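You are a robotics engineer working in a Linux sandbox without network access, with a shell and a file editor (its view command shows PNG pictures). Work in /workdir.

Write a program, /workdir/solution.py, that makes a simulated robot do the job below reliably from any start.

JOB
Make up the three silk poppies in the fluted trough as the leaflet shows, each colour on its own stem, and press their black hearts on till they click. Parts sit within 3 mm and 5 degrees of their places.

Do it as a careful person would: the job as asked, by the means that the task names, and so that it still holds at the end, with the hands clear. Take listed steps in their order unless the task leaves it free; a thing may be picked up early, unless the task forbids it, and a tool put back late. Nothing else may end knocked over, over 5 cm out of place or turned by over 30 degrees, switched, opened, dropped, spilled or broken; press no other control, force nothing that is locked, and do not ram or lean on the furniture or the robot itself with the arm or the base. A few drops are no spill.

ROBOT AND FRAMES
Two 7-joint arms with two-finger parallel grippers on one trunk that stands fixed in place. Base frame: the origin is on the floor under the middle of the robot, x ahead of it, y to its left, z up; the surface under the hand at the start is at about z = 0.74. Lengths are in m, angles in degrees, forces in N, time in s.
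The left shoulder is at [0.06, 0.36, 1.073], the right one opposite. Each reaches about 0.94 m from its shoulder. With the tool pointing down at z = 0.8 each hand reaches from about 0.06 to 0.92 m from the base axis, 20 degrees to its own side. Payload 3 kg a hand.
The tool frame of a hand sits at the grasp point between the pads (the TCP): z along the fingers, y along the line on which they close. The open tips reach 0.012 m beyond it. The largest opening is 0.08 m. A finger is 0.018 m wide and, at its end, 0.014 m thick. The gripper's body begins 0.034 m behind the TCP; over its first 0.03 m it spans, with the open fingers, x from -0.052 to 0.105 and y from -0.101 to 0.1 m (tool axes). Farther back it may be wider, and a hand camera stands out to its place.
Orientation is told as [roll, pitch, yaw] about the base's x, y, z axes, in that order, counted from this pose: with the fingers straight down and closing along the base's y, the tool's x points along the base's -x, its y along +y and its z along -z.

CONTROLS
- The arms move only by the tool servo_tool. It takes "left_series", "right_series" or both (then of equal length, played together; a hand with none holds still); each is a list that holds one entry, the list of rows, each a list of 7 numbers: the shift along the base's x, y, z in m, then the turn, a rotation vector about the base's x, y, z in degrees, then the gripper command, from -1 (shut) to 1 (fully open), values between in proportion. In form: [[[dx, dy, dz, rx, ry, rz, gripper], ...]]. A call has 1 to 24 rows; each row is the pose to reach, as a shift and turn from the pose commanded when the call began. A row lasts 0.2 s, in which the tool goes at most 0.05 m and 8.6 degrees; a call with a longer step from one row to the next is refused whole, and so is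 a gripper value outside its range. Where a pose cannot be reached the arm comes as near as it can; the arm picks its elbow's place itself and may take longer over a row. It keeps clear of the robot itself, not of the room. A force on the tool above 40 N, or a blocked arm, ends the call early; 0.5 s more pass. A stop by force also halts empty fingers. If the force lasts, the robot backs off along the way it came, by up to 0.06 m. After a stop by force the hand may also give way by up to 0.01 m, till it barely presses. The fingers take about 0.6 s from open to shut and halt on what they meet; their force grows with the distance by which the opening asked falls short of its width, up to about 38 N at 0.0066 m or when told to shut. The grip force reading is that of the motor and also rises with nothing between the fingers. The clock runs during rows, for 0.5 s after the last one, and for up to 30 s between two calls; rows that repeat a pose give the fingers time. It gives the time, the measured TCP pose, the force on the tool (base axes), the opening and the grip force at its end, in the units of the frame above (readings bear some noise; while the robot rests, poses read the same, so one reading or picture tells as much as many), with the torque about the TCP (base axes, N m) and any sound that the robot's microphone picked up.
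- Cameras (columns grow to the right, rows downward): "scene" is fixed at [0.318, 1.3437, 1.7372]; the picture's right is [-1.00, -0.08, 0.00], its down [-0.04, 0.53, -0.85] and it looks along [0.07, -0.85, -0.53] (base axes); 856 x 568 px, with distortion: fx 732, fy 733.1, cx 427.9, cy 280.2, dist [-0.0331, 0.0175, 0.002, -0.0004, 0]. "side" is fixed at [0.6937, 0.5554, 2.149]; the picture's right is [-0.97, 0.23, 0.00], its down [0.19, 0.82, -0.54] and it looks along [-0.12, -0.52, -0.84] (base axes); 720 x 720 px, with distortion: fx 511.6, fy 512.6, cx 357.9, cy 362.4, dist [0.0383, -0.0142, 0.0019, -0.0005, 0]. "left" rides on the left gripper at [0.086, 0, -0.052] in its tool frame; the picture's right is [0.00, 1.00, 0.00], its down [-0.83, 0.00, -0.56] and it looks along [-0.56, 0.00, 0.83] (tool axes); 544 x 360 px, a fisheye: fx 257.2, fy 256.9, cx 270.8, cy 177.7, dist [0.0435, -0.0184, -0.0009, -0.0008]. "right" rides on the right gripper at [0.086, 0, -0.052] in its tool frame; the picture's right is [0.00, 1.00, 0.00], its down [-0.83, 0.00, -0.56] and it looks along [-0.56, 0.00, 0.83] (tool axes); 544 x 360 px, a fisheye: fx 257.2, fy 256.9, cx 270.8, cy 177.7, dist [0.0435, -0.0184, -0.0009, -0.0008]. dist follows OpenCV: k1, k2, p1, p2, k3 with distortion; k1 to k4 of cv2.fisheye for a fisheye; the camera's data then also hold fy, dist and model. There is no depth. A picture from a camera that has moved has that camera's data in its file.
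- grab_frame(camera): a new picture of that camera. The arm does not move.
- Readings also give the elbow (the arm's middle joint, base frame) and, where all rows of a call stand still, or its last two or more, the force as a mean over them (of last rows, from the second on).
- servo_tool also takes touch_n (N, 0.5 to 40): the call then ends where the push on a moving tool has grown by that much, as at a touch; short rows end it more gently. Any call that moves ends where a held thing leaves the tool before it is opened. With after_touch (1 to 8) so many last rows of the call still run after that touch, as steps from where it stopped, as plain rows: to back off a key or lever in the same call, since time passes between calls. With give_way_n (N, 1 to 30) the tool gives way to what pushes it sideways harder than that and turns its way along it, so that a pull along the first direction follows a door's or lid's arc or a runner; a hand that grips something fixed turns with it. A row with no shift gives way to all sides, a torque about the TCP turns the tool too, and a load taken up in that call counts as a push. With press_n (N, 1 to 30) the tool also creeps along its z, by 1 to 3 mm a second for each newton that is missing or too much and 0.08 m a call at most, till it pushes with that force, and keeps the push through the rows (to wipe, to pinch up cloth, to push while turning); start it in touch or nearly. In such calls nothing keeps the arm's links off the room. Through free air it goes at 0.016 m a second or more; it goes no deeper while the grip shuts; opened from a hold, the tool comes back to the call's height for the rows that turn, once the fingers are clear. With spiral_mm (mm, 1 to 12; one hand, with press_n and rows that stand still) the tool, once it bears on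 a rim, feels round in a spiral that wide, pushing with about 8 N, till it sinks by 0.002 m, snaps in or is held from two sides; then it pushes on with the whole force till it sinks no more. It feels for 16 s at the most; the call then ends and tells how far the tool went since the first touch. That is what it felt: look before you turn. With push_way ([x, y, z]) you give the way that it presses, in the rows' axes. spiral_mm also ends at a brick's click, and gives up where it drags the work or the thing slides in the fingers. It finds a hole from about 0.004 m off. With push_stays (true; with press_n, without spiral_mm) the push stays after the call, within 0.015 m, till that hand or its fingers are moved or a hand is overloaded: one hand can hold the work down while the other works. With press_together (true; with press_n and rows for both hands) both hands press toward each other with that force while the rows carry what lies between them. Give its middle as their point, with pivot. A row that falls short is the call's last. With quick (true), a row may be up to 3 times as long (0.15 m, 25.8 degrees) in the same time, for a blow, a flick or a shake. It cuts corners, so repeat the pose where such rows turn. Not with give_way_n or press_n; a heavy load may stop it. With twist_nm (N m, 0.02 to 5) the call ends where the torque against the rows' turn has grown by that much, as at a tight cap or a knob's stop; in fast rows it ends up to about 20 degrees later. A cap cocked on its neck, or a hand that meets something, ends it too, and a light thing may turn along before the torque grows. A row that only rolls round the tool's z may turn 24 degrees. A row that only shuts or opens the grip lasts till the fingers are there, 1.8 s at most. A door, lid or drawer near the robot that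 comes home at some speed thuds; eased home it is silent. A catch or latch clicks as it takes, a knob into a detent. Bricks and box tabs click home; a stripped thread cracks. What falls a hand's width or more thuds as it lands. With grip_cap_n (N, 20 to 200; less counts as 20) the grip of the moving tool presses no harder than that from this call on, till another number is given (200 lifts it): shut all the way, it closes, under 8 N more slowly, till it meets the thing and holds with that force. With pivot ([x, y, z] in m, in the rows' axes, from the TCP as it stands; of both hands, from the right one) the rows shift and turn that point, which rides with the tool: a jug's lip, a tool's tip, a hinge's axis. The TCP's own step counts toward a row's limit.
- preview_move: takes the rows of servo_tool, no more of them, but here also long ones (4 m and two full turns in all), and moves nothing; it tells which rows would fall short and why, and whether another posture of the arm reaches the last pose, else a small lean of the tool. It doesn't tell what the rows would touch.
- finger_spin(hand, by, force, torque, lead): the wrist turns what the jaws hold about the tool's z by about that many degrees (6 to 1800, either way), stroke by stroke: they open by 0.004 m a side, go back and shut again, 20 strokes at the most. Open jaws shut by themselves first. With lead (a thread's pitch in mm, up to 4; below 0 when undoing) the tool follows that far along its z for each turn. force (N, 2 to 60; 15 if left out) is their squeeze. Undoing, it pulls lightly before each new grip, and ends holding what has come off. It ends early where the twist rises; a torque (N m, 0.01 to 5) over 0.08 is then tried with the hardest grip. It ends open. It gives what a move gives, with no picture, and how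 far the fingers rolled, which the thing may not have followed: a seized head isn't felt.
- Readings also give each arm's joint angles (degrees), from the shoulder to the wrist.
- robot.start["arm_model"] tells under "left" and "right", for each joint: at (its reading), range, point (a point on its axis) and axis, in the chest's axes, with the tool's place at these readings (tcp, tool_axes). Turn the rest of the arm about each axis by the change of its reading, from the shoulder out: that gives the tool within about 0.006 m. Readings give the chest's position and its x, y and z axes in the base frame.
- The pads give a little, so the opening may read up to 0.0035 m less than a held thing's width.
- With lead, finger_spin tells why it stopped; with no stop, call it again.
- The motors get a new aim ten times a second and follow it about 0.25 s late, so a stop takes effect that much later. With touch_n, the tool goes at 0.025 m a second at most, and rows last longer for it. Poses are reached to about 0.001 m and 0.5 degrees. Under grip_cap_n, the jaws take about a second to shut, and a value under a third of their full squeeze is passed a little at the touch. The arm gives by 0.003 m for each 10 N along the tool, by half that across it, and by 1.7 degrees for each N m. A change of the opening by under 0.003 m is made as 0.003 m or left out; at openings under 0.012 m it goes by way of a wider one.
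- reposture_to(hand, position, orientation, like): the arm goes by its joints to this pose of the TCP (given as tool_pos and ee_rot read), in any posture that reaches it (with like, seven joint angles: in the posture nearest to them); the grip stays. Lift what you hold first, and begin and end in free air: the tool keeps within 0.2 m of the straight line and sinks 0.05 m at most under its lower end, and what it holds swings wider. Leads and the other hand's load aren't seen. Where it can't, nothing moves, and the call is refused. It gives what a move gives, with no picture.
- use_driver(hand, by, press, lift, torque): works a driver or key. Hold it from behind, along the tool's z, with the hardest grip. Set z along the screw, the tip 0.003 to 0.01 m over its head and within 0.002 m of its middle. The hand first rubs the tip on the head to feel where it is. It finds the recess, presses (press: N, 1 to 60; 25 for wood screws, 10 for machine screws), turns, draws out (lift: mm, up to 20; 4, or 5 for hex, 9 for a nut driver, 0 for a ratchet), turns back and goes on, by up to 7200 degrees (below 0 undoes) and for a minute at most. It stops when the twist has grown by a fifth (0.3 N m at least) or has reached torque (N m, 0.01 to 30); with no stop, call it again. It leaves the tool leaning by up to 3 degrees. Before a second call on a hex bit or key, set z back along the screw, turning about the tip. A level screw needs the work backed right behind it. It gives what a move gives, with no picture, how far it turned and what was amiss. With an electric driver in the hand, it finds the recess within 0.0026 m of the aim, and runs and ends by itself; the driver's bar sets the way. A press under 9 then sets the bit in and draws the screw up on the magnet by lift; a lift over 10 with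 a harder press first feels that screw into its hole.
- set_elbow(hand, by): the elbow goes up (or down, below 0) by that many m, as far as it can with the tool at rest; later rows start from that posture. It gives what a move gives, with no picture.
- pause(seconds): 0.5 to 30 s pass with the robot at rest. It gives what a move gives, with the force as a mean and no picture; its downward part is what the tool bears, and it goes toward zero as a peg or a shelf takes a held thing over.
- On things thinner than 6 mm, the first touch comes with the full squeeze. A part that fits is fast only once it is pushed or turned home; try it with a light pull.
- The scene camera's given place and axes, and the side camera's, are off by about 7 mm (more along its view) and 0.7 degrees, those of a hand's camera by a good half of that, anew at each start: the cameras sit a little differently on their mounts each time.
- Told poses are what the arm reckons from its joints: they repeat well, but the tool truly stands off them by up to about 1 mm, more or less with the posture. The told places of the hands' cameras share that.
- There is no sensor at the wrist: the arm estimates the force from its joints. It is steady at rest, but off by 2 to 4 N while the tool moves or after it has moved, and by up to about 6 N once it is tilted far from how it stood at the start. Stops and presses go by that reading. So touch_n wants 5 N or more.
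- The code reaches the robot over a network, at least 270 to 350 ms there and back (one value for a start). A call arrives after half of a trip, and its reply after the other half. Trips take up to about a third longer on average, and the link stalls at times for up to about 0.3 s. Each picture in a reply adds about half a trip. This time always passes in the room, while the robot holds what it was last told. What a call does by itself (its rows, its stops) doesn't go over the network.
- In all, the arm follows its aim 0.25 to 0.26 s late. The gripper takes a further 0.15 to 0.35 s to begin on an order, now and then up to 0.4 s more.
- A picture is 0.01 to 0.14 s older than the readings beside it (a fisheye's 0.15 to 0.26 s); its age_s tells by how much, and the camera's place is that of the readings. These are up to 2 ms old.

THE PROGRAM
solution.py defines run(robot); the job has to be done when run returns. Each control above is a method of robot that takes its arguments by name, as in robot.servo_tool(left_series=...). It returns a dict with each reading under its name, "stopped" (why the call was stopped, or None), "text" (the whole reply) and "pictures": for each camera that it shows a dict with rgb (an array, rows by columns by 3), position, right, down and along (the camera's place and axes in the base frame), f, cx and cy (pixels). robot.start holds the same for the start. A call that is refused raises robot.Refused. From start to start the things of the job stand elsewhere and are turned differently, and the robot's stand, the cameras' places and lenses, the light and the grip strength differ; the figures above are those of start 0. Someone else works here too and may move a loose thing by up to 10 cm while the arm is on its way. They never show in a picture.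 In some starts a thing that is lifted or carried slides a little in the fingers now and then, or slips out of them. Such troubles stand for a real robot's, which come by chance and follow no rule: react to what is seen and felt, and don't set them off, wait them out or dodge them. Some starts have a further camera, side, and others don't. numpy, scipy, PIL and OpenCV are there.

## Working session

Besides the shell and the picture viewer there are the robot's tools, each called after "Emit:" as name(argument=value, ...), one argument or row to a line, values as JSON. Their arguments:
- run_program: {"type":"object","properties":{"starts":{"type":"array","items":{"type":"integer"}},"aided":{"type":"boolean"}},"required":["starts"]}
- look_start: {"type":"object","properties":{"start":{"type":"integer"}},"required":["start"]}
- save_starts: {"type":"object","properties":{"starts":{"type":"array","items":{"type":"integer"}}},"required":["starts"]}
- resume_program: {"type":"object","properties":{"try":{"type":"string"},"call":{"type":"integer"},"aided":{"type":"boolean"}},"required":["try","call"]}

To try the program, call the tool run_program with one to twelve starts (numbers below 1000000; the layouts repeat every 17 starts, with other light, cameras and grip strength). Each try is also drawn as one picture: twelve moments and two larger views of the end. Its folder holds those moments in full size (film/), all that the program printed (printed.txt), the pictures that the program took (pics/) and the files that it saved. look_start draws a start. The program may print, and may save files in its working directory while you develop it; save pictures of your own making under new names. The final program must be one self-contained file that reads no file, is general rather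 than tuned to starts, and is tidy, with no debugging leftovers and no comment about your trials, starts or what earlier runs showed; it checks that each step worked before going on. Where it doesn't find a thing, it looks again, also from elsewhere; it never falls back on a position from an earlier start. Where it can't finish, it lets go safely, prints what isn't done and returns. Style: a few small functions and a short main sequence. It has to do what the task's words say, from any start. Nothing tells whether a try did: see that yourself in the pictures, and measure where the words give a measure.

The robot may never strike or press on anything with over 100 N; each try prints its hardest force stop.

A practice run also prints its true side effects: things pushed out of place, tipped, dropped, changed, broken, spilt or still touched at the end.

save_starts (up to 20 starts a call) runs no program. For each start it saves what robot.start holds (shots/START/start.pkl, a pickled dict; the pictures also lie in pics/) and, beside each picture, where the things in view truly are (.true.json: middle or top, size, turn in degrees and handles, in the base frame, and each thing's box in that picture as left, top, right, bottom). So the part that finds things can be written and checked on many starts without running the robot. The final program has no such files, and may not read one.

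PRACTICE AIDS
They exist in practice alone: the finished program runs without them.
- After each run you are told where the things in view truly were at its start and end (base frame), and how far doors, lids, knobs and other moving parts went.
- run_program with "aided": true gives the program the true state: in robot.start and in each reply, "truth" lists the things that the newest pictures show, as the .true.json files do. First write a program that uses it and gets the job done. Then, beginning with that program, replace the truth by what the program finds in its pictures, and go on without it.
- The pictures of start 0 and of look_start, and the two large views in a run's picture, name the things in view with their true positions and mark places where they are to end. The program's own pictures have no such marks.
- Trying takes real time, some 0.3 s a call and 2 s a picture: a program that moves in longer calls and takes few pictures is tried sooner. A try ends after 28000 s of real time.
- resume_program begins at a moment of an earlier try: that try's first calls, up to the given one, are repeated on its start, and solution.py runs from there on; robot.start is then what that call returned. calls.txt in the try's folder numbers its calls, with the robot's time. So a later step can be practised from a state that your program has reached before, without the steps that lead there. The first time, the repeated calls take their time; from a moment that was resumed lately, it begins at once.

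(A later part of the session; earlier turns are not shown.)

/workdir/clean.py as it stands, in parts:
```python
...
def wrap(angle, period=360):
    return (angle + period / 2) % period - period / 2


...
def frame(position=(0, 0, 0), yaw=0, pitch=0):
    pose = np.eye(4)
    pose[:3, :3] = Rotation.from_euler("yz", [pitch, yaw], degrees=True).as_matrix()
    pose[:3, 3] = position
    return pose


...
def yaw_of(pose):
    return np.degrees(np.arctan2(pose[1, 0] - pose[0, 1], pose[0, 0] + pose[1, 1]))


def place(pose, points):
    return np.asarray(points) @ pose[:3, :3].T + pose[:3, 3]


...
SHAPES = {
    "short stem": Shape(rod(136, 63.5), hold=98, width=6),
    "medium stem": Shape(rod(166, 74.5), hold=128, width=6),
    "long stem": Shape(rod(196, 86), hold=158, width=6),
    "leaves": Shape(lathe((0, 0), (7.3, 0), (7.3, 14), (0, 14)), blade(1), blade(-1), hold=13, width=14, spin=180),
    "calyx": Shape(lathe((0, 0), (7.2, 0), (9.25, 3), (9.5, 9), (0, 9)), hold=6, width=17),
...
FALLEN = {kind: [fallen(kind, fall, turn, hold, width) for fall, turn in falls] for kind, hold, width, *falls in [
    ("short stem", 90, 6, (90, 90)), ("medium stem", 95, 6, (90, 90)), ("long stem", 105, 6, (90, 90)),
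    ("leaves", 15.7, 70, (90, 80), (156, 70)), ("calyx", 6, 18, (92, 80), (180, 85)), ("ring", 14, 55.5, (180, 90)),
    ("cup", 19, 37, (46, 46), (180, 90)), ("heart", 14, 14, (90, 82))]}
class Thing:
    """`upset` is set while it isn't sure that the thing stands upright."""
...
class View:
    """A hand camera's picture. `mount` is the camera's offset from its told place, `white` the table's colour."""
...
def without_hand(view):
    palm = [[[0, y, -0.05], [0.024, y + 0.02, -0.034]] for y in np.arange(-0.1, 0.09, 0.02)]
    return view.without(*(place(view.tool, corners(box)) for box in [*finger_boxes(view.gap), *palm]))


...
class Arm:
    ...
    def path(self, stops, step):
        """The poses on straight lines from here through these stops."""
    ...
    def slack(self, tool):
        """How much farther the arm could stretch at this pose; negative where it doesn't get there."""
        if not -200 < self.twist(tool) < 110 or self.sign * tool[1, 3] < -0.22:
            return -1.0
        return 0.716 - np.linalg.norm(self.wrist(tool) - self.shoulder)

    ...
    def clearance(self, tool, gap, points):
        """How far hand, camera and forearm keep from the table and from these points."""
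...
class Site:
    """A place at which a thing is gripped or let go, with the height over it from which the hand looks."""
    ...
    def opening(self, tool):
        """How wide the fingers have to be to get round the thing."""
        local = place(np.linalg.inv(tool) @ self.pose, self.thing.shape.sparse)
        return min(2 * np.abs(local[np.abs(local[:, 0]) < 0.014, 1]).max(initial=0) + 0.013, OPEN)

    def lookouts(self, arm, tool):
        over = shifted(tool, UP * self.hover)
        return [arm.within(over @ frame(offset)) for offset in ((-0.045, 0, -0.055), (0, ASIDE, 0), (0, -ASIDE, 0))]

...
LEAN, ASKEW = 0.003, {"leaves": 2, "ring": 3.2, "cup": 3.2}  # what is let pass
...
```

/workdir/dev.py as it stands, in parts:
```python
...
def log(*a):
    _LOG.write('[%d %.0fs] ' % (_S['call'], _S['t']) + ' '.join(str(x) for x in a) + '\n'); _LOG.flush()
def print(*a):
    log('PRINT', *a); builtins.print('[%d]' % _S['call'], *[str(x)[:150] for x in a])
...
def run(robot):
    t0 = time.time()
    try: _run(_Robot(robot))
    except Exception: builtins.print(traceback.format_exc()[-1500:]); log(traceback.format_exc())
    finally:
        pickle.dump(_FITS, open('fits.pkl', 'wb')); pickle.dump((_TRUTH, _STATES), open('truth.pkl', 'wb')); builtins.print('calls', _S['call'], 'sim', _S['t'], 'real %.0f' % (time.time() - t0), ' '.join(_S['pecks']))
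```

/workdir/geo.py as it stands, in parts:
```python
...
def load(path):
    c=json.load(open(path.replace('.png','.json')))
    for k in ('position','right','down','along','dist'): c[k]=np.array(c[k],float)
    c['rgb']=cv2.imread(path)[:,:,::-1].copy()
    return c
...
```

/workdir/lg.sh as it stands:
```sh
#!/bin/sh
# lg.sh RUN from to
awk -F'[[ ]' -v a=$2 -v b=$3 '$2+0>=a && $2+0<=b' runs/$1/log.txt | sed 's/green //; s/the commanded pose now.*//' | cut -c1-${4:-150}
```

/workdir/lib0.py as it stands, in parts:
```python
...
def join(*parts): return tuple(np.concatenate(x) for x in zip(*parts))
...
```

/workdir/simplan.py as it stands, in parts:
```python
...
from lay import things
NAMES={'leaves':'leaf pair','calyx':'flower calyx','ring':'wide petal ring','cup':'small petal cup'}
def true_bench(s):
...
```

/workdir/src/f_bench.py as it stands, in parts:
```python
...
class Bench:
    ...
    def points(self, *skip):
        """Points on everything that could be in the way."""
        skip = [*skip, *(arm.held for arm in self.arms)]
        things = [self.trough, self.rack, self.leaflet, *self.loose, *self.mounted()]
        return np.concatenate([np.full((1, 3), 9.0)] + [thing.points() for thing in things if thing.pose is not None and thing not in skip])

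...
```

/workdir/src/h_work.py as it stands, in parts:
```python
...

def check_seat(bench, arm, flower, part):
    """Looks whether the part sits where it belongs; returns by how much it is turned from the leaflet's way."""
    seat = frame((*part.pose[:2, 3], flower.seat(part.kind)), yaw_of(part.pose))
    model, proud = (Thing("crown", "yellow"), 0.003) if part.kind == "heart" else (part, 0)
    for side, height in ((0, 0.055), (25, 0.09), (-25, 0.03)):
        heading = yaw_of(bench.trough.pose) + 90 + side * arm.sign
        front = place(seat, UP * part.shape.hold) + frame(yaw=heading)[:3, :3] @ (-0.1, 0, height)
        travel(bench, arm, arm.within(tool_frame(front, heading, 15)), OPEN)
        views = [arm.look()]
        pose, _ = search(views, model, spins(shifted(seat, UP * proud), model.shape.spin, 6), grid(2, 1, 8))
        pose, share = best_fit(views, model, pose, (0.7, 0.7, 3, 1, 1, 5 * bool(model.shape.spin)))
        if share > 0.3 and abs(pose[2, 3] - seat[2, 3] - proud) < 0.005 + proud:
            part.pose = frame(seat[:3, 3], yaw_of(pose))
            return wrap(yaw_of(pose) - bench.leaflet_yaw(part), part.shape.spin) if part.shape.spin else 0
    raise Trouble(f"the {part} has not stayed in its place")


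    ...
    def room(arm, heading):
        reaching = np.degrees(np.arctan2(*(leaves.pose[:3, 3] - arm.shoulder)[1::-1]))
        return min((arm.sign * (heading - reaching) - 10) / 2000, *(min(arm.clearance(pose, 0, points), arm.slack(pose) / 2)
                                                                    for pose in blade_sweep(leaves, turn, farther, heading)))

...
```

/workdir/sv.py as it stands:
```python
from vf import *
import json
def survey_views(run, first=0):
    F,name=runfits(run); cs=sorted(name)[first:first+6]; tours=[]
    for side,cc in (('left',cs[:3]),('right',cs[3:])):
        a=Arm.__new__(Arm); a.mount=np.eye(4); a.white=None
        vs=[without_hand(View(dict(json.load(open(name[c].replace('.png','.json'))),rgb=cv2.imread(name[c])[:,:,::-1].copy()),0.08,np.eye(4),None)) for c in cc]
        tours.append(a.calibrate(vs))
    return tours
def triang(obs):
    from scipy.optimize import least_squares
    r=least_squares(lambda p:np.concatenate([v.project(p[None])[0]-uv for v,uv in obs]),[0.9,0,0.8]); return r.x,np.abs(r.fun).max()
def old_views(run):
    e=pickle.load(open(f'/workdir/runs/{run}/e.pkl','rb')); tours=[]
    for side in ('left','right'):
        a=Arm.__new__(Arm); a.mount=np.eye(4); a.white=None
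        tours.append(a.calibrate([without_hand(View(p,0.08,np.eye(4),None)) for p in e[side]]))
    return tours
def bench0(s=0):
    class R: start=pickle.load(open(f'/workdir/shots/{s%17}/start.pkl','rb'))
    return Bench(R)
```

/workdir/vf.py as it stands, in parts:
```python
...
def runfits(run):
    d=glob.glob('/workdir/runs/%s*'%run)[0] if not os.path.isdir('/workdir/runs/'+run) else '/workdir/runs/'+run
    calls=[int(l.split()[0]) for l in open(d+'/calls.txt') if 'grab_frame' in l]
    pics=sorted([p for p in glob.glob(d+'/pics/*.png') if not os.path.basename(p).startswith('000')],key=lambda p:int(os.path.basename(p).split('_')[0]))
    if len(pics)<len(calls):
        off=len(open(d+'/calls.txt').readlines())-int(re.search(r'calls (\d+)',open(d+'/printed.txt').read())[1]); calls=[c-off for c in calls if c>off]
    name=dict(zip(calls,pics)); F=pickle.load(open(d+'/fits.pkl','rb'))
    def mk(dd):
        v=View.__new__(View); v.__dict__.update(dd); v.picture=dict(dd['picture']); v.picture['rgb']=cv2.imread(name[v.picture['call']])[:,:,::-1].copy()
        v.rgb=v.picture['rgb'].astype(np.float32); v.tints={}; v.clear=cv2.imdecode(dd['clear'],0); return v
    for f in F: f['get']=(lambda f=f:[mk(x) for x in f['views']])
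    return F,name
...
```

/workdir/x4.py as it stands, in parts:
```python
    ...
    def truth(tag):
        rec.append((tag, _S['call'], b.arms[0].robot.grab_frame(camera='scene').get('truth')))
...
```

View /workdir/v/o.png

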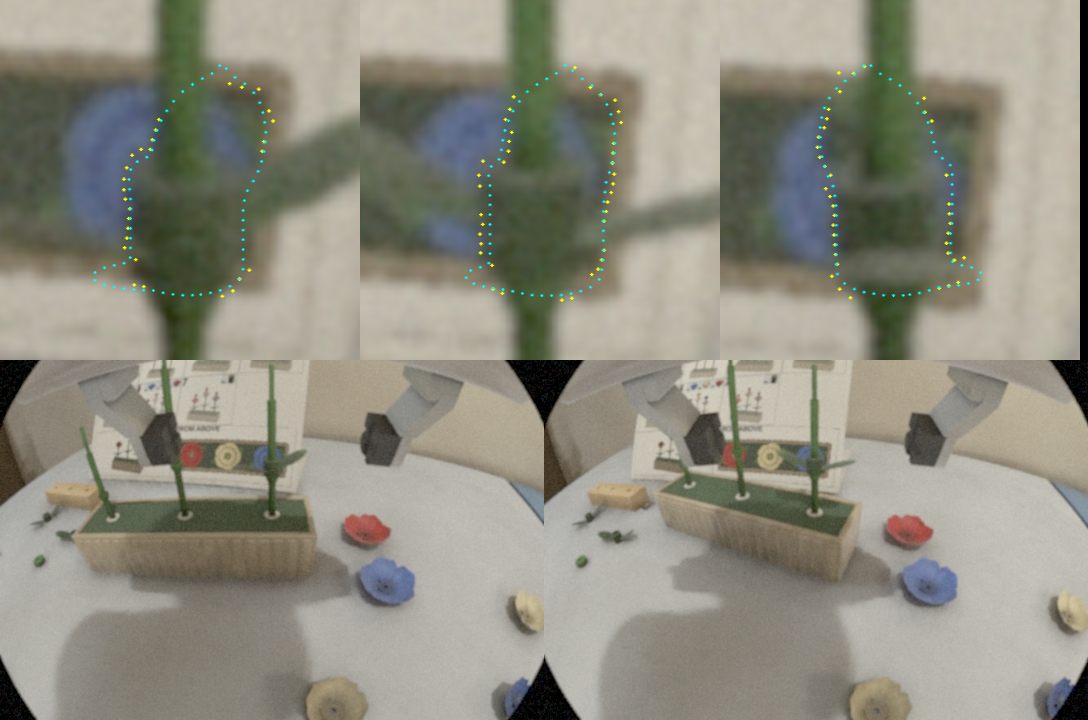

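```bash
cd /workdir && cat > st.py <<'E'
from sv import *
def load_truth(run): return pickle.load(open(f'/workdir/runs/{run}/truth.pkl','rb'))
def truth_at(T,c):
    t=T[c]; return t['things'] if isinstance(t,dict) else t
def bench_at(run,call):
    T,S=load_truth(run); c=max(k for k in S if k<=call); s=S[c]; b=bench0(int(run.split('start')[1]))
    def th(x):
        t=Thing(x[0],x[1],x[2]); t.shape=[SHAPES[x[0]],*FALLEN.get(x[0],[]),*(f.righted for f in FALLEN.get(x[0],[]))][x[3]]; t.upset=x[4]; return t
    b.trough,b.rack,b.leaflet=map(th,s['large']); b.loose=list(map(th,s['loose'])); b.mirages=s['mirages']
    for f,p in zip(b.flowers,s['flowers']): f.parts=list(map(th,p))
    for a,(m,w,h) in zip(b.arms,s['arms']): a.mount,a.white=m,w
    b.call=c; return b
def tours_after(run,b):
    F,name=runfits(run); cs=[c for c in sorted(name) if c>b.call][:6]; tours=[]
    for a,cc in zip(b.arms,(cs[:3],cs[3:])):
        tours.append([without_hand(View(dict(json.load(open(name[c].replace('.png','.json'))),rgb=cv2.imread(name[c])[:,:,::-1].copy()),0.08,a.mount,a.white)) for c in cc])
    return tours,cs
E
cat > tr.py <<'E'
import sys,pickle
T,S=pickle.load(open(f'/workdir/runs/{sys.argv[1]}/truth.pkl','rb')); a,b=map(int,sys.argv[2:4]); keys=sys.argv[4].split(','); zmin=float(sys.argv[5]) if len(sys.argv)>5 else 0
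last=None
for c in sorted(T):
    if a<=c<=b:
        t=T[c]; t=t['things'] if isinstance(t,dict) else t
        s=' '.join('%s(%d,%d,%d y%d t%d)'%(x['name'].replace('wide petal ','').replace('small petal ','').replace('flower ','')[:4],*[round(1000*v) for v in x['centre']],x['yaw'],x['tilt']) for x in t if any(k in x['name'] for k in keys) and x['centre'][2]>zmin)
        if s!=last: print(c,s)
        last=s
E
export OMP_NUM_THREADS=1; python3 - <<'E'
from st import *
b=bench_at('039_start306',375); th=b.loose[0]; print(th,th.pose[:3,3],yaw_of(th.pose)); arm=b.arms[1]
site=Site(b,th,th.pose)
for h in range(-122,-106,2):
    tool=site.tool(h,-40); op=site.opening(tool)
    print(h,round(site.room(arm,tool),1),round(op,3),round(arm.clearance(tool,op,site.points),4),[(round(arm.clearance(p,op,site.points),4),round(arm.clearance(p,0.08,b.points()),4),round(arm.slack(p),4)) for p in site.lookouts(arm,tool)])
E
python3 tr.py 039_start312 440 740 ring 0.86 | cut -c1-150 | head -20; ./lg.sh 039_start312 380 500 | grep "SEAT\|TWIST\|PECK"
```

```text
blue ring [ 0.88202055 -0.15793699  0.73985685] 33.940537264375756
-122 -99 0.072 0.0125 [(np.float64(0.0416), np.float64(0.041), np.float64(0.2149)), (np.float64(0.0218), np.float64(0.0187), -1.0), (np.float64(0.0183), np.float64(0.0183), -1.0)]
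-120 -99 0.071 0.0134 [(np.float64(0.0411), np.float64(0.0406), np.float64(0.2103)), (np.float64(0.0214), np.float64(0.0182), -1.0), (np.float64(0.0188), np.float64(0.0188), -1.0)]
-118 -99 0.071 0.0141 [(np.float64(0.0372), np.float64(0.0372), np.float64(0.0592)), (np.float64(0.021), np.float64(0.0177), np.float64(0.1366)), (np.float64(0.0195), np.float64(0.0195), -1.0)]
-116 9.8 0.071 0.0147 [(np.float64(0.0379), np.float64(0.0379), np.float64(0.0541)), (np.float64(0.0361), np.float64(0.0225), np.float64(0.0047)), (np.float64(0.0205), np.float64(0.0205), np.float64(0.1891))]
-114 0.0 0.07 0.0151 [(np.float64(0.0386), np.float64(0.0386), np.float64(0.0488)), (np.float64(0.0362), np.float64(0.0223), np.float64(0.0054)), (np.float64(0.0), np.float64(0.0), np.float64(0.0413))]
-112 0.0 0.07 0.0155 [(np.float64(0.0392), np.float64(0.0393), np.float64(0.0434)), (np.float64(0.0365), np.float64(0.0225), np.float64(0.006)), (np.float64(0.0), np.float64(0.0), np.float64(0.039))]
-110 -99 0.07 0.0161 [(np.float64(0.0399), np.float64(0.0403), np.float64(0.0377)), (np.float64(0.037), np.float64(0.0235), np.float64(0.0067)), (np.float64(0.0009), np.float64(0.0009), np.float64(0.0365))]
-108 -99 0.07 0.0171 [(np.float64(0.0407), np.float64(0.0415), np.float64(0.0319)), (np.float64(0.0374), np.float64(0.0254), np.float64(0.0074)), (np.float64(0.0029), np.float64(0.0029), np.float64(0.0339))]
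442 ring(783,42,884 y-98 t0) ring(781,-44,944 y52 t0) ring(780,-129,914 y-19 t0)
497 ring(783,41,884 y-98 t0) ring(782,-44,944 y52 t0) ring(780,-129,914 y-19 t0)
523 ring(783,41,884 y-98 t0) ring(782,-44,944 y52 t0) ring(784,-125,914 y-19 t2)
549 ring(783,41,884 y-98 t0) ring(779,-45,944 y52 t1) ring(784,-125,914 y-19 t2)
574 ring(783,42,884 y-98 t0) ring(779,-45,944 y52 t1) ring(784,-125,914 y-19 t2)
598 ring(783,42,884 y-98 t0) ring(779,-45,944 y52 t1) ring(780,-128,914 y-19 t0)
615 ring(783,42,884 y-98 t0) ring(779,-45,944 y52 t1) ring(783,-126,914 y-19 t1)
631 ring(783,42,884 y-98 t0) ring(779,-45,944 y52 t1) ring(780,-128,914 y-19 t0)
676 ring(783,42,884 y-98 t0) ring(782,-44,944 y52 t0) ring(781,-128,914 y-19 t0)
[400 792s]   PECK blue cup (0, 0)
[404 800s]   SEAT blue cup dz -2.4 share 0.59 yaw err 0.1
[427 848s]   PECK cream cup (0, 0)
[431 854s]   SEAT cream cup dz -1.9 share 0.57 yaw err -1.4
[493 1005s]   PECK red cup (0, 0)
[497 1011s]   SEAT red cup dz -0.5 share 0.56 yaw err -1.4
```

```bash
cd /workdir && cat > t25.py <<'E'
from st import *
NM={'leaves':'leaf pair','ring':'wide petal ring','cup':'small petal cup'}
res={}
for run in sorted(os.path.basename(p) for p in glob.glob('runs/%s*'%sys.argv[1])):
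    F=pickle.load(open(f'runs/{run}/fits.pkl','rb')); T,S=load_truth(run); by={}
    for i,f in enumerate(F):
        if f['who']=='check_seat' and f['kind'] in NM: by.setdefault(f['call'],[]).append((f['share'],i))
    for c,l in by.items():
        i=max(l)[1]; f=F[i]; tt=[t for t in truth_at(T,c) if t['name']==NM[f['kind']] and np.linalg.norm(np.subtract(t['centre'],f['out'][:3,3]))<0.025]
        if tt:
            e=wrap(yaw_of(f['out'])-tt[0]['yaw'],SHAPES[f['kind']].spin); res.setdefault(f['kind'],[]).append((e,run[-3:],i,f['colour'],round(f['share'],2)))
for k,v in res.items():
    e=np.array([x[0] for x in v]); ok=np.abs(e)<10; print(k,len(e),'mean %.1f sd %.1f'%(e[ok].mean(),e[ok].std()),[(round(x[0],1),*x[1:]) for x in v if abs(x[0])>2.2])
E
python3 t25.py 039 | sed 's/np.float64//g'; ./lg.sh 039_start312 290 380 | grep "SEAT\|TWIST\|PECK\|DROP\|grip red"
```

```text
leaves 108 mean 0.3 sd 1.3 [((48.9), '307', 70, 'green', (0.34)), ((-74.7), '307', 71, 'green', (0.31)), ((9.0), '307', 73, 'green', (0.42)), ((66.3), '307', 74, 'green', (0.39)), ((62.0), '307', 119, 'green', (0.3)), ((67.0), '307', 121, 'green', (0.42)), ((3.3), '308', 328, 'green', (0.69)), ((2.6), '308', 330, 'green', (0.7)), ((2.9), '311', 65, 'green', (0.69)), ((2.9), '319', 53, 'green', (0.78))]
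ring 26 mean 0.1 sd 0.8 []
cup 24 mean -0.7 sd 1.0 [((-2.5), '309', 212, 'cream', (0.5)), ((-2.3), '311', 207, 'blue', (0.53)), ((-2.5), '319', 230, 'red', (0.45))]
[301 577s]   PECK blue ring (1.2, 0)
[305 584s]   SEAT blue ring dz -0.7 share 0.77 yaw err -0.3
[316 614s]  DROP [781.2, -44.4, 938.0] y53.2 l0.0 h87 t20 room 22
[330 634s]   PECK cream ring (1.2, 0)
[334 641s]   SEAT cream ring dz -1.7 share 0.85 yaw err -1.2
[344 668s]   grip red ring 1 [-0.2, -1.1, -17.0] rot[-0.1, -0.3, -49.5] d [0.0, -1.1, -0.7] share 0.65 gap 55.9 sag -0.0
[345 670s]  DROP [640.0, -60.0, 740.0] y-8.0 l0.0 h41 t25 room 22
[347 675s]   grip red ring 1 [-0.3, -1.0, -17.0] rot[-0.0, 0.0, -49.5] d [0.0, 0.1, 0.0] share 0.65 gap 55.9 sag 0.1
[361 716s]   grip red ring 1 [-0.4, 0.2, -16.8] rot[0.1, -0.2, -2.0] d [0.0, 0.2, -0.1] share 0.67 gap 53.9 sag 0.0
[362 719s]  DROP [782.5, 41.0, 878.0] y-90.8 l0.0 h-89 t20 room 20
[368 728s]   grip red ring 3 [-0.5, 0.1, -16.9] rot[0.0, 0.1, -1.9] d [0.0, -0.1, -0.1] share 0.62 gap 53.9 sag 0.7
[370 731s]   grip red ring 4 [-0.5, 0.0, -17.0] rot[0.1, -0.2, -1.7] d [0.0, -0.1, -0.1] share 0.65 gap 53.9 sag 0.7
[373 736s]   PECK red ring (0, 0)
[377 743s]   SEAT red ring dz -0.8 share 0.82 yaw err -0.1
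```

```bash
cd /workdir && python3 tr.py 039_start312 360 445 ring,short 0.8 | cut -c1-170; ./lg.sh 039_start312 378 445 | grep -v "lag\|elbow" | cut -c1-170; echo; ./lg.sh 039_start311 600 650 200| grep -v "lag\|elbow" | cut -c1-220
```

```text
361 shor(783,42,826 y-109 t0) ring(782,-44,944 y52 t0) ring(780,-129,914 y-19 t0)
364 shor(783,42,826 y-109 t0) ring(783,18,1003 y-90 t0) ring(782,-44,944 y52 t0) ring(780,-129,914 y-19 t0)
366 shor(783,42,826 y-109 t0) ring(818,42,936 y-91 t1) ring(782,-44,944 y52 t0) ring(780,-129,914 y-19 t0)
368 shor(783,42,826 y-109 t0) ring(748,41,937 y-90 t0) ring(782,-44,944 y52 t0) ring(780,-129,914 y-19 t0)
370 shor(783,42,826 y-109 t0) ring(782,42,911 y-90 t0) ring(782,-44,944 y52 t0) ring(780,-129,914 y-19 t0)
377 shor(783,42,826 y-109 t0) ring(783,42,884 y-90 t0) ring(782,-44,944 y52 t0) ring(780,-129,914 y-19 t0)
404 shor(782,42,826 y-109 t0) ring(782,42,884 y-98 t0) ring(782,-44,944 y52 t0) ring(780,-129,914 y-19 t0)
431 shor(782,42,826 y-109 t0) ring(783,42,884 y-98 t0) ring(781,-44,944 y52 t0) ring(780,-129,914 y-19 t0)
[384 767s]   locate blue cup 3 [653.3, -262.7, 740.1] y-13.6 l0.0 d [1.1, 0.5, 0.2] share 0.80
[388 773s]   grip blue cup 1 [-0.4, 0.3, -23.9] rot[0.1, 0.1, -1.8] d [-0.0, 0.3, -0.3] share 0.60 gap 36.0 sag 0.1
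[389 775s]  DROP [780.3, -129.2, 913.0] y89.2 l0.0 h91 t15 room 22
[395 784s]   grip blue cup 3 [-0.5, 0.1, -23.8] rot[0.3, 0.4, -1.3] d [-0.0, -0.1, 0.1] share 0.70 gap 35.9 sag -0.2
[395 784s]   locate deep tip for cup 3 [781.3, -129.8, 923.5] y0.0 l0.0 d [1.0, -0.6, -0.5] share 0.95
[397 787s]   grip blue cup 4 [-0.3, 0.2, -23.7] rot[0.4, -0.1, -1.2] d [-0.0, 0.0, 0.1] share 0.62 gap 35.9 sag -0.2
[397 787s]   locate deep tip for cup 4 [781.3, -129.9, 923.6] y0.0 l0.0 d [1.0, -0.6, -0.4] share 0.92
[400 792s]   PECK blue cup (0, 0)
[404 800s]   SEAT blue cup dz -2.4 share 0.59 yaw err 0.1
[404 800s] PICK cream cup left [614.6, -184.5, 739.7] y22.0 l0.0 h-50 t15 room 24 score 26.4
[411 824s]   locate cream cup 3 [614.6, -184.0, 740.1] y-51.8 l0.0 d [-0.0, 0.5, 0.4] share 0.82
[415 830s]   grip cream cup 1 [0.0, -0.1, -22.9] rot[-0.1, 0.1, -2.1] d [0.0, -0.1, -0.1] share 0.70 gap 36.0 sag 0.7
[416 832s]  DROP [781.2, -44.4, 943.0] y-54.8 l0.0 h-53 t15 room 23
[422 840s]   grip cream cup 3 [0.0, 0.0, -23.0] rot[0.1, 0.0, -1.8] d [-0.0, 0.1, -0.1] share 0.73 gap 35.9 sag -0.0
[422 840s]   locate deep tip for cup 3 [781.8, -44.6, 953.5] y0.0 l0.0 d [0.6, -0.2, -0.5] share 0.95
[424 843s]   grip cream cup 4 [0.0, -0.0, -23.0] rot[0.2, 0.1, -1.6] d [-0.0, -0.0, 0.0] share 0.75 gap 35.9 sag -0.0
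[424 843s]   locate deep tip for cup 4 [781.8, -44.5, 953.7] y0.0 l0.0 d [0.6, -0.1, -0.3] share 0.94
[427 848s]   PECK cream cup (0, 0)
[431 854s]   SEAT cream cup dz -1.9 share 0.57 yaw err -1.4
[431 854s] PICK red cup right [609.1, -426.0, 739.5] y59.6 l0.0 h4 t25 room 22 score 14.8
[438 878s] PRINT the cup of the red poppy: the red cup is not where it was

[600 1091s]   PECK black heart None
[606 1096s]   grip black heart 3 [-0.0, -0.2, -26.7] rot[-0.3, 0.2, 12.1] d [-0.0, -0.0, -0.0] share 0.95 gap 13.3 sag -0.0
[606 1096s]   locate deep tip for heart 3 [681.7, -74.9, 953.7] y0.0 l0.0 d [-4.8, 4.9, -0.3] share 0.83
[608 1098s]   grip black heart 4 [-0.0, -0.2, -26.7] rot[-0.4, 0.2, 12.1] d [-0.0, -0.0, -0.0] share 0.91 gap 13.3 sag -0.0
[608 1098s]   locate deep tip for heart 4 [681.6, -74.9, 953.7] y0.0 l0.0 d [-4.8, 4.8, -0.3] share 0.70
[610 1102s]   PECK black heart (0, 0)
[614 1107s]   SEAT black heart dz 4.6 share 0.97 yaw err 0.0
[614 1107s] PICK black heart left [685.3, 380.1, 740.1] y0.5 l0.0 h0 t20 room 23 score 25.5
[620 1127s]   locate black heart 3 [684.6, 379.8, 740.8] y0.5 l0.0 d [-0.7, -0.3, 0.7] share 0.83
[624 1132s]   grip black heart 1 [-0.6, -0.2, -26.4] rot[-0.4, 0.0, 0.0] d [0.0, -0.1, -0.3] share 0.95 gap 13.7 sag -0.0
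[625 1134s]  DROP [677.7, 5.1, 889.5] y-52.0 l0.0 h-52 t20 room 22
[626 1136s]    ! stopped in row 8 (left hand): the held thing left the tool; the commanded pose is now the measured one ['heard: thud'] [0.1, -1.3, -0.3] [0.1, 0.1, 0.9]
[626 1136s] PRINT the heart of the red poppy: the left arm stopped: stopped in row 8 (left hand): the held thing left the tool; the commanded pose is now the measured one
[627 1138s]    ! None ['heard: thud, thud, thud'] [0.8, -0.2, 0.0] [0.0, 0.3, 0.8]
[640 1154s] SURVEY trough [687.4, -78.4, 740.1] y-84.0 l0.0 | black heart [897.8, 244.9, 740.1] y51.8 l0.0 A1
[646 1170s] PRINT the heart of the red poppy: the black heart is not where it seemed to be
```

```bash
cd /workdir && cat > t26.py <<'E'
from st import *
import re
for run in sorted(os.path.basename(p) for p in glob.glob('runs/%s*'%sys.argv[1])):
    T,S=load_truth(run); out=[]
    for l in open(f'runs/{run}/log.txt'):
        m=re.match(r'\[(\d+) .*LEAN (\w+) poppy \[(.*), (.*)\]',l)
        if m:
            tt=truth_at(T,int(m[1])); tr=[t for t in tt if 'trough' in t['name']]
            st=[t for t in tt if t['name']=={'blue':'medium','cream':'long','red':'short'}[m[2]]+' stem'][0]
            cup=min([t for t in tt if 'cup' in t['name']],key=lambda t:np.hypot(*np.subtract(t['centre'],st['centre'])[:2]))
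            hole=place(frame(tr[0]['centre'],tr[0]['yaw']),({'blue':.085,'cream':0,'red':-.085}[m[2]],0,0))
            d=1000*(cup['centre']-hole)[:2]; out.append('%s(%s,%s|%.0f,%.0f t%d)'%(m[2][0],m[3],m[4],*d,st['tilt']))
    print(run[-3:],' '.join(out))
    # yaw histories of mounted rings and cups
    H={}
    for c in sorted(T):
        tt=truth_at(T,c)
        for t in tt:
            for nm,zs in (('ring',(884,914,944)),('cup',(892,922,952))):
                z=round(1000*t['centre'][2])
                if nm in t['name'] and min(abs(z-a) for a in zs)<=1:
                    h=H.setdefault((nm,min(zs,key=lambda a:abs(a-z))),[])
                    if not h or abs(wrap(h[-1][1]-t['yaw']))>=2: h.append((c,int(t['yaw'])))
    print('    ',{k:v for k,v in H.items() if len(v)>1})
E
python3 t26.py 039
```

```text
306 
     {}
307 
     {}
308 b(-0.4,-0.3|-1,-0 t0) b(-0.6,-0.3|-1,-0 t0) b(0.1,-0.6|-1,-0 t0) c(5.5,-5.4|3,-5 t2) c(4.8,-2.8|1,-2 t1) c(-1.9,0.8|-5,1 t1) r(0.6,-0.4|-0,-1 t0) r(0.6,-0.5|-0,-1 t0) r(1.0,-0.9|-0,-1 t0) r(0.9,-0.8|-0,-1 t0) b(0.5,-0.3|-1,-0 t0) b(-0.5,-0.8|-1,-0 t0) c(-2.6,1.4|-5,2 t1) r(0.6,-0.6|-0,-1 t0)
     {}
309 b(0.7,0.6|1,0 t0) b(0.5,1.1|1,0 t0) c(-1.0,0.6|0,0 t0) c(-0.4,0.3|0,-1 t0) r(-0.5,-0.6|-1,-0 t0) r(-0.2,0.2|-1,-0 t0) b(0.7,1.2|1,0 t0) c(-1.0,0.7|0,0 t0) r(-0.4,0.3|-1,-0 t0)
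     {('cup', 952): [(429, 7), (601, 9)]}
311 
     {}
312 b(5.9,4.5|3,4 t2) b(0.0,-0.0|-1,1 t0) b(4.4,3.0|2,3 t1) b(0.8,0.0|-1,1 t0) b(1.0,-0.1|-1,-0 t0) c(-3.2,-1.6|-3,-1 t1) c(1.2,0.1|1,0 t0) r(-0.0,0.3|-0,1 t0) r(0.7,-0.1|-0,1 t0) b(1.5,-0.4|0,-0 t0) c(0.5,0.1|0,0 t0) r(0.3,0.3|-0,1 t0)
     {('ring', 884): [(377, -90), (404, -98)]}
314 b(0.1,1.7|0,-0 t0) b(-0.1,2.2|0,-0 t0) c(-0.0,-0.2|0,-1 t0) c(0.8,-0.9|1,-1 t0) r(-0.4,-0.6|1,-1 t0) r(-0.1,-0.7|1,-1 t0) b(0.4,2.4|0,-0 t0) c(1.4,-0.4|0,-1 t0) r(0.3,-0.3|1,-1 t0)
     {}
317 b(-0.5,1.0|-0,0 t0) b(-0.6,1.4|-0,0 t0) c(6.6,-4.4|6,-4 t2) c(-0.0,-0.7|0,0 t0) r(1.0,-1.1|0,-0 t0) r(0.5,-0.1|1,1 t0) b(-0.7,1.1|-0,0 t0) c(0.7,-0.2|0,0 t0) c(1.2,-0.6|0,0 t0) r(0.4,-0.5|0,-0 t0)
     {}
319 b(-1.2,0.6|-1,1 t0) b(-0.0,-0.2|-1,-0 t0) c(3.9,2.9|4,2 t1) c(-0.7,-0.1|0,-1 t0) c(3.5,-0.7|4,-1 t1) c(-0.9,1.0|-1,0 t0) r(0.1,-1.4|1,0 t0) r(-0.9,-0.2|1,0 t0) b(-0.4,-0.1|-2,-0 t0) c(-0.3,-0.1|0,0 t0) r(-0.1,-1.3|1,0 t0)
     {('ring', 914): [(341, -20), (562, -22)], ('ring', 884): [(396, -162), (562, -164)], ('cup', 922): [(422, 89), (562, 87), (585, 85)], ('cup', 952): [(448, -53), (562, -55)], ('cup', 892): [(474, 163), (562, 161)]}
320 b(3.3,0.2|0,0 t0) b(0.3,0.3|-3,-1 t1) c(5.6,1.0|5,3 t2) c(1.4,-1.8|0,0 t0) r(0.5,-0.6|-1,1 t0) r(1.0,-1.1|-0,1 t0) b(-0.1,0.2|-3,-1 t1) c(0.5,-1.6|0,0 t0) r(0.3,-1.3|-0,1 t0)
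     {}
```

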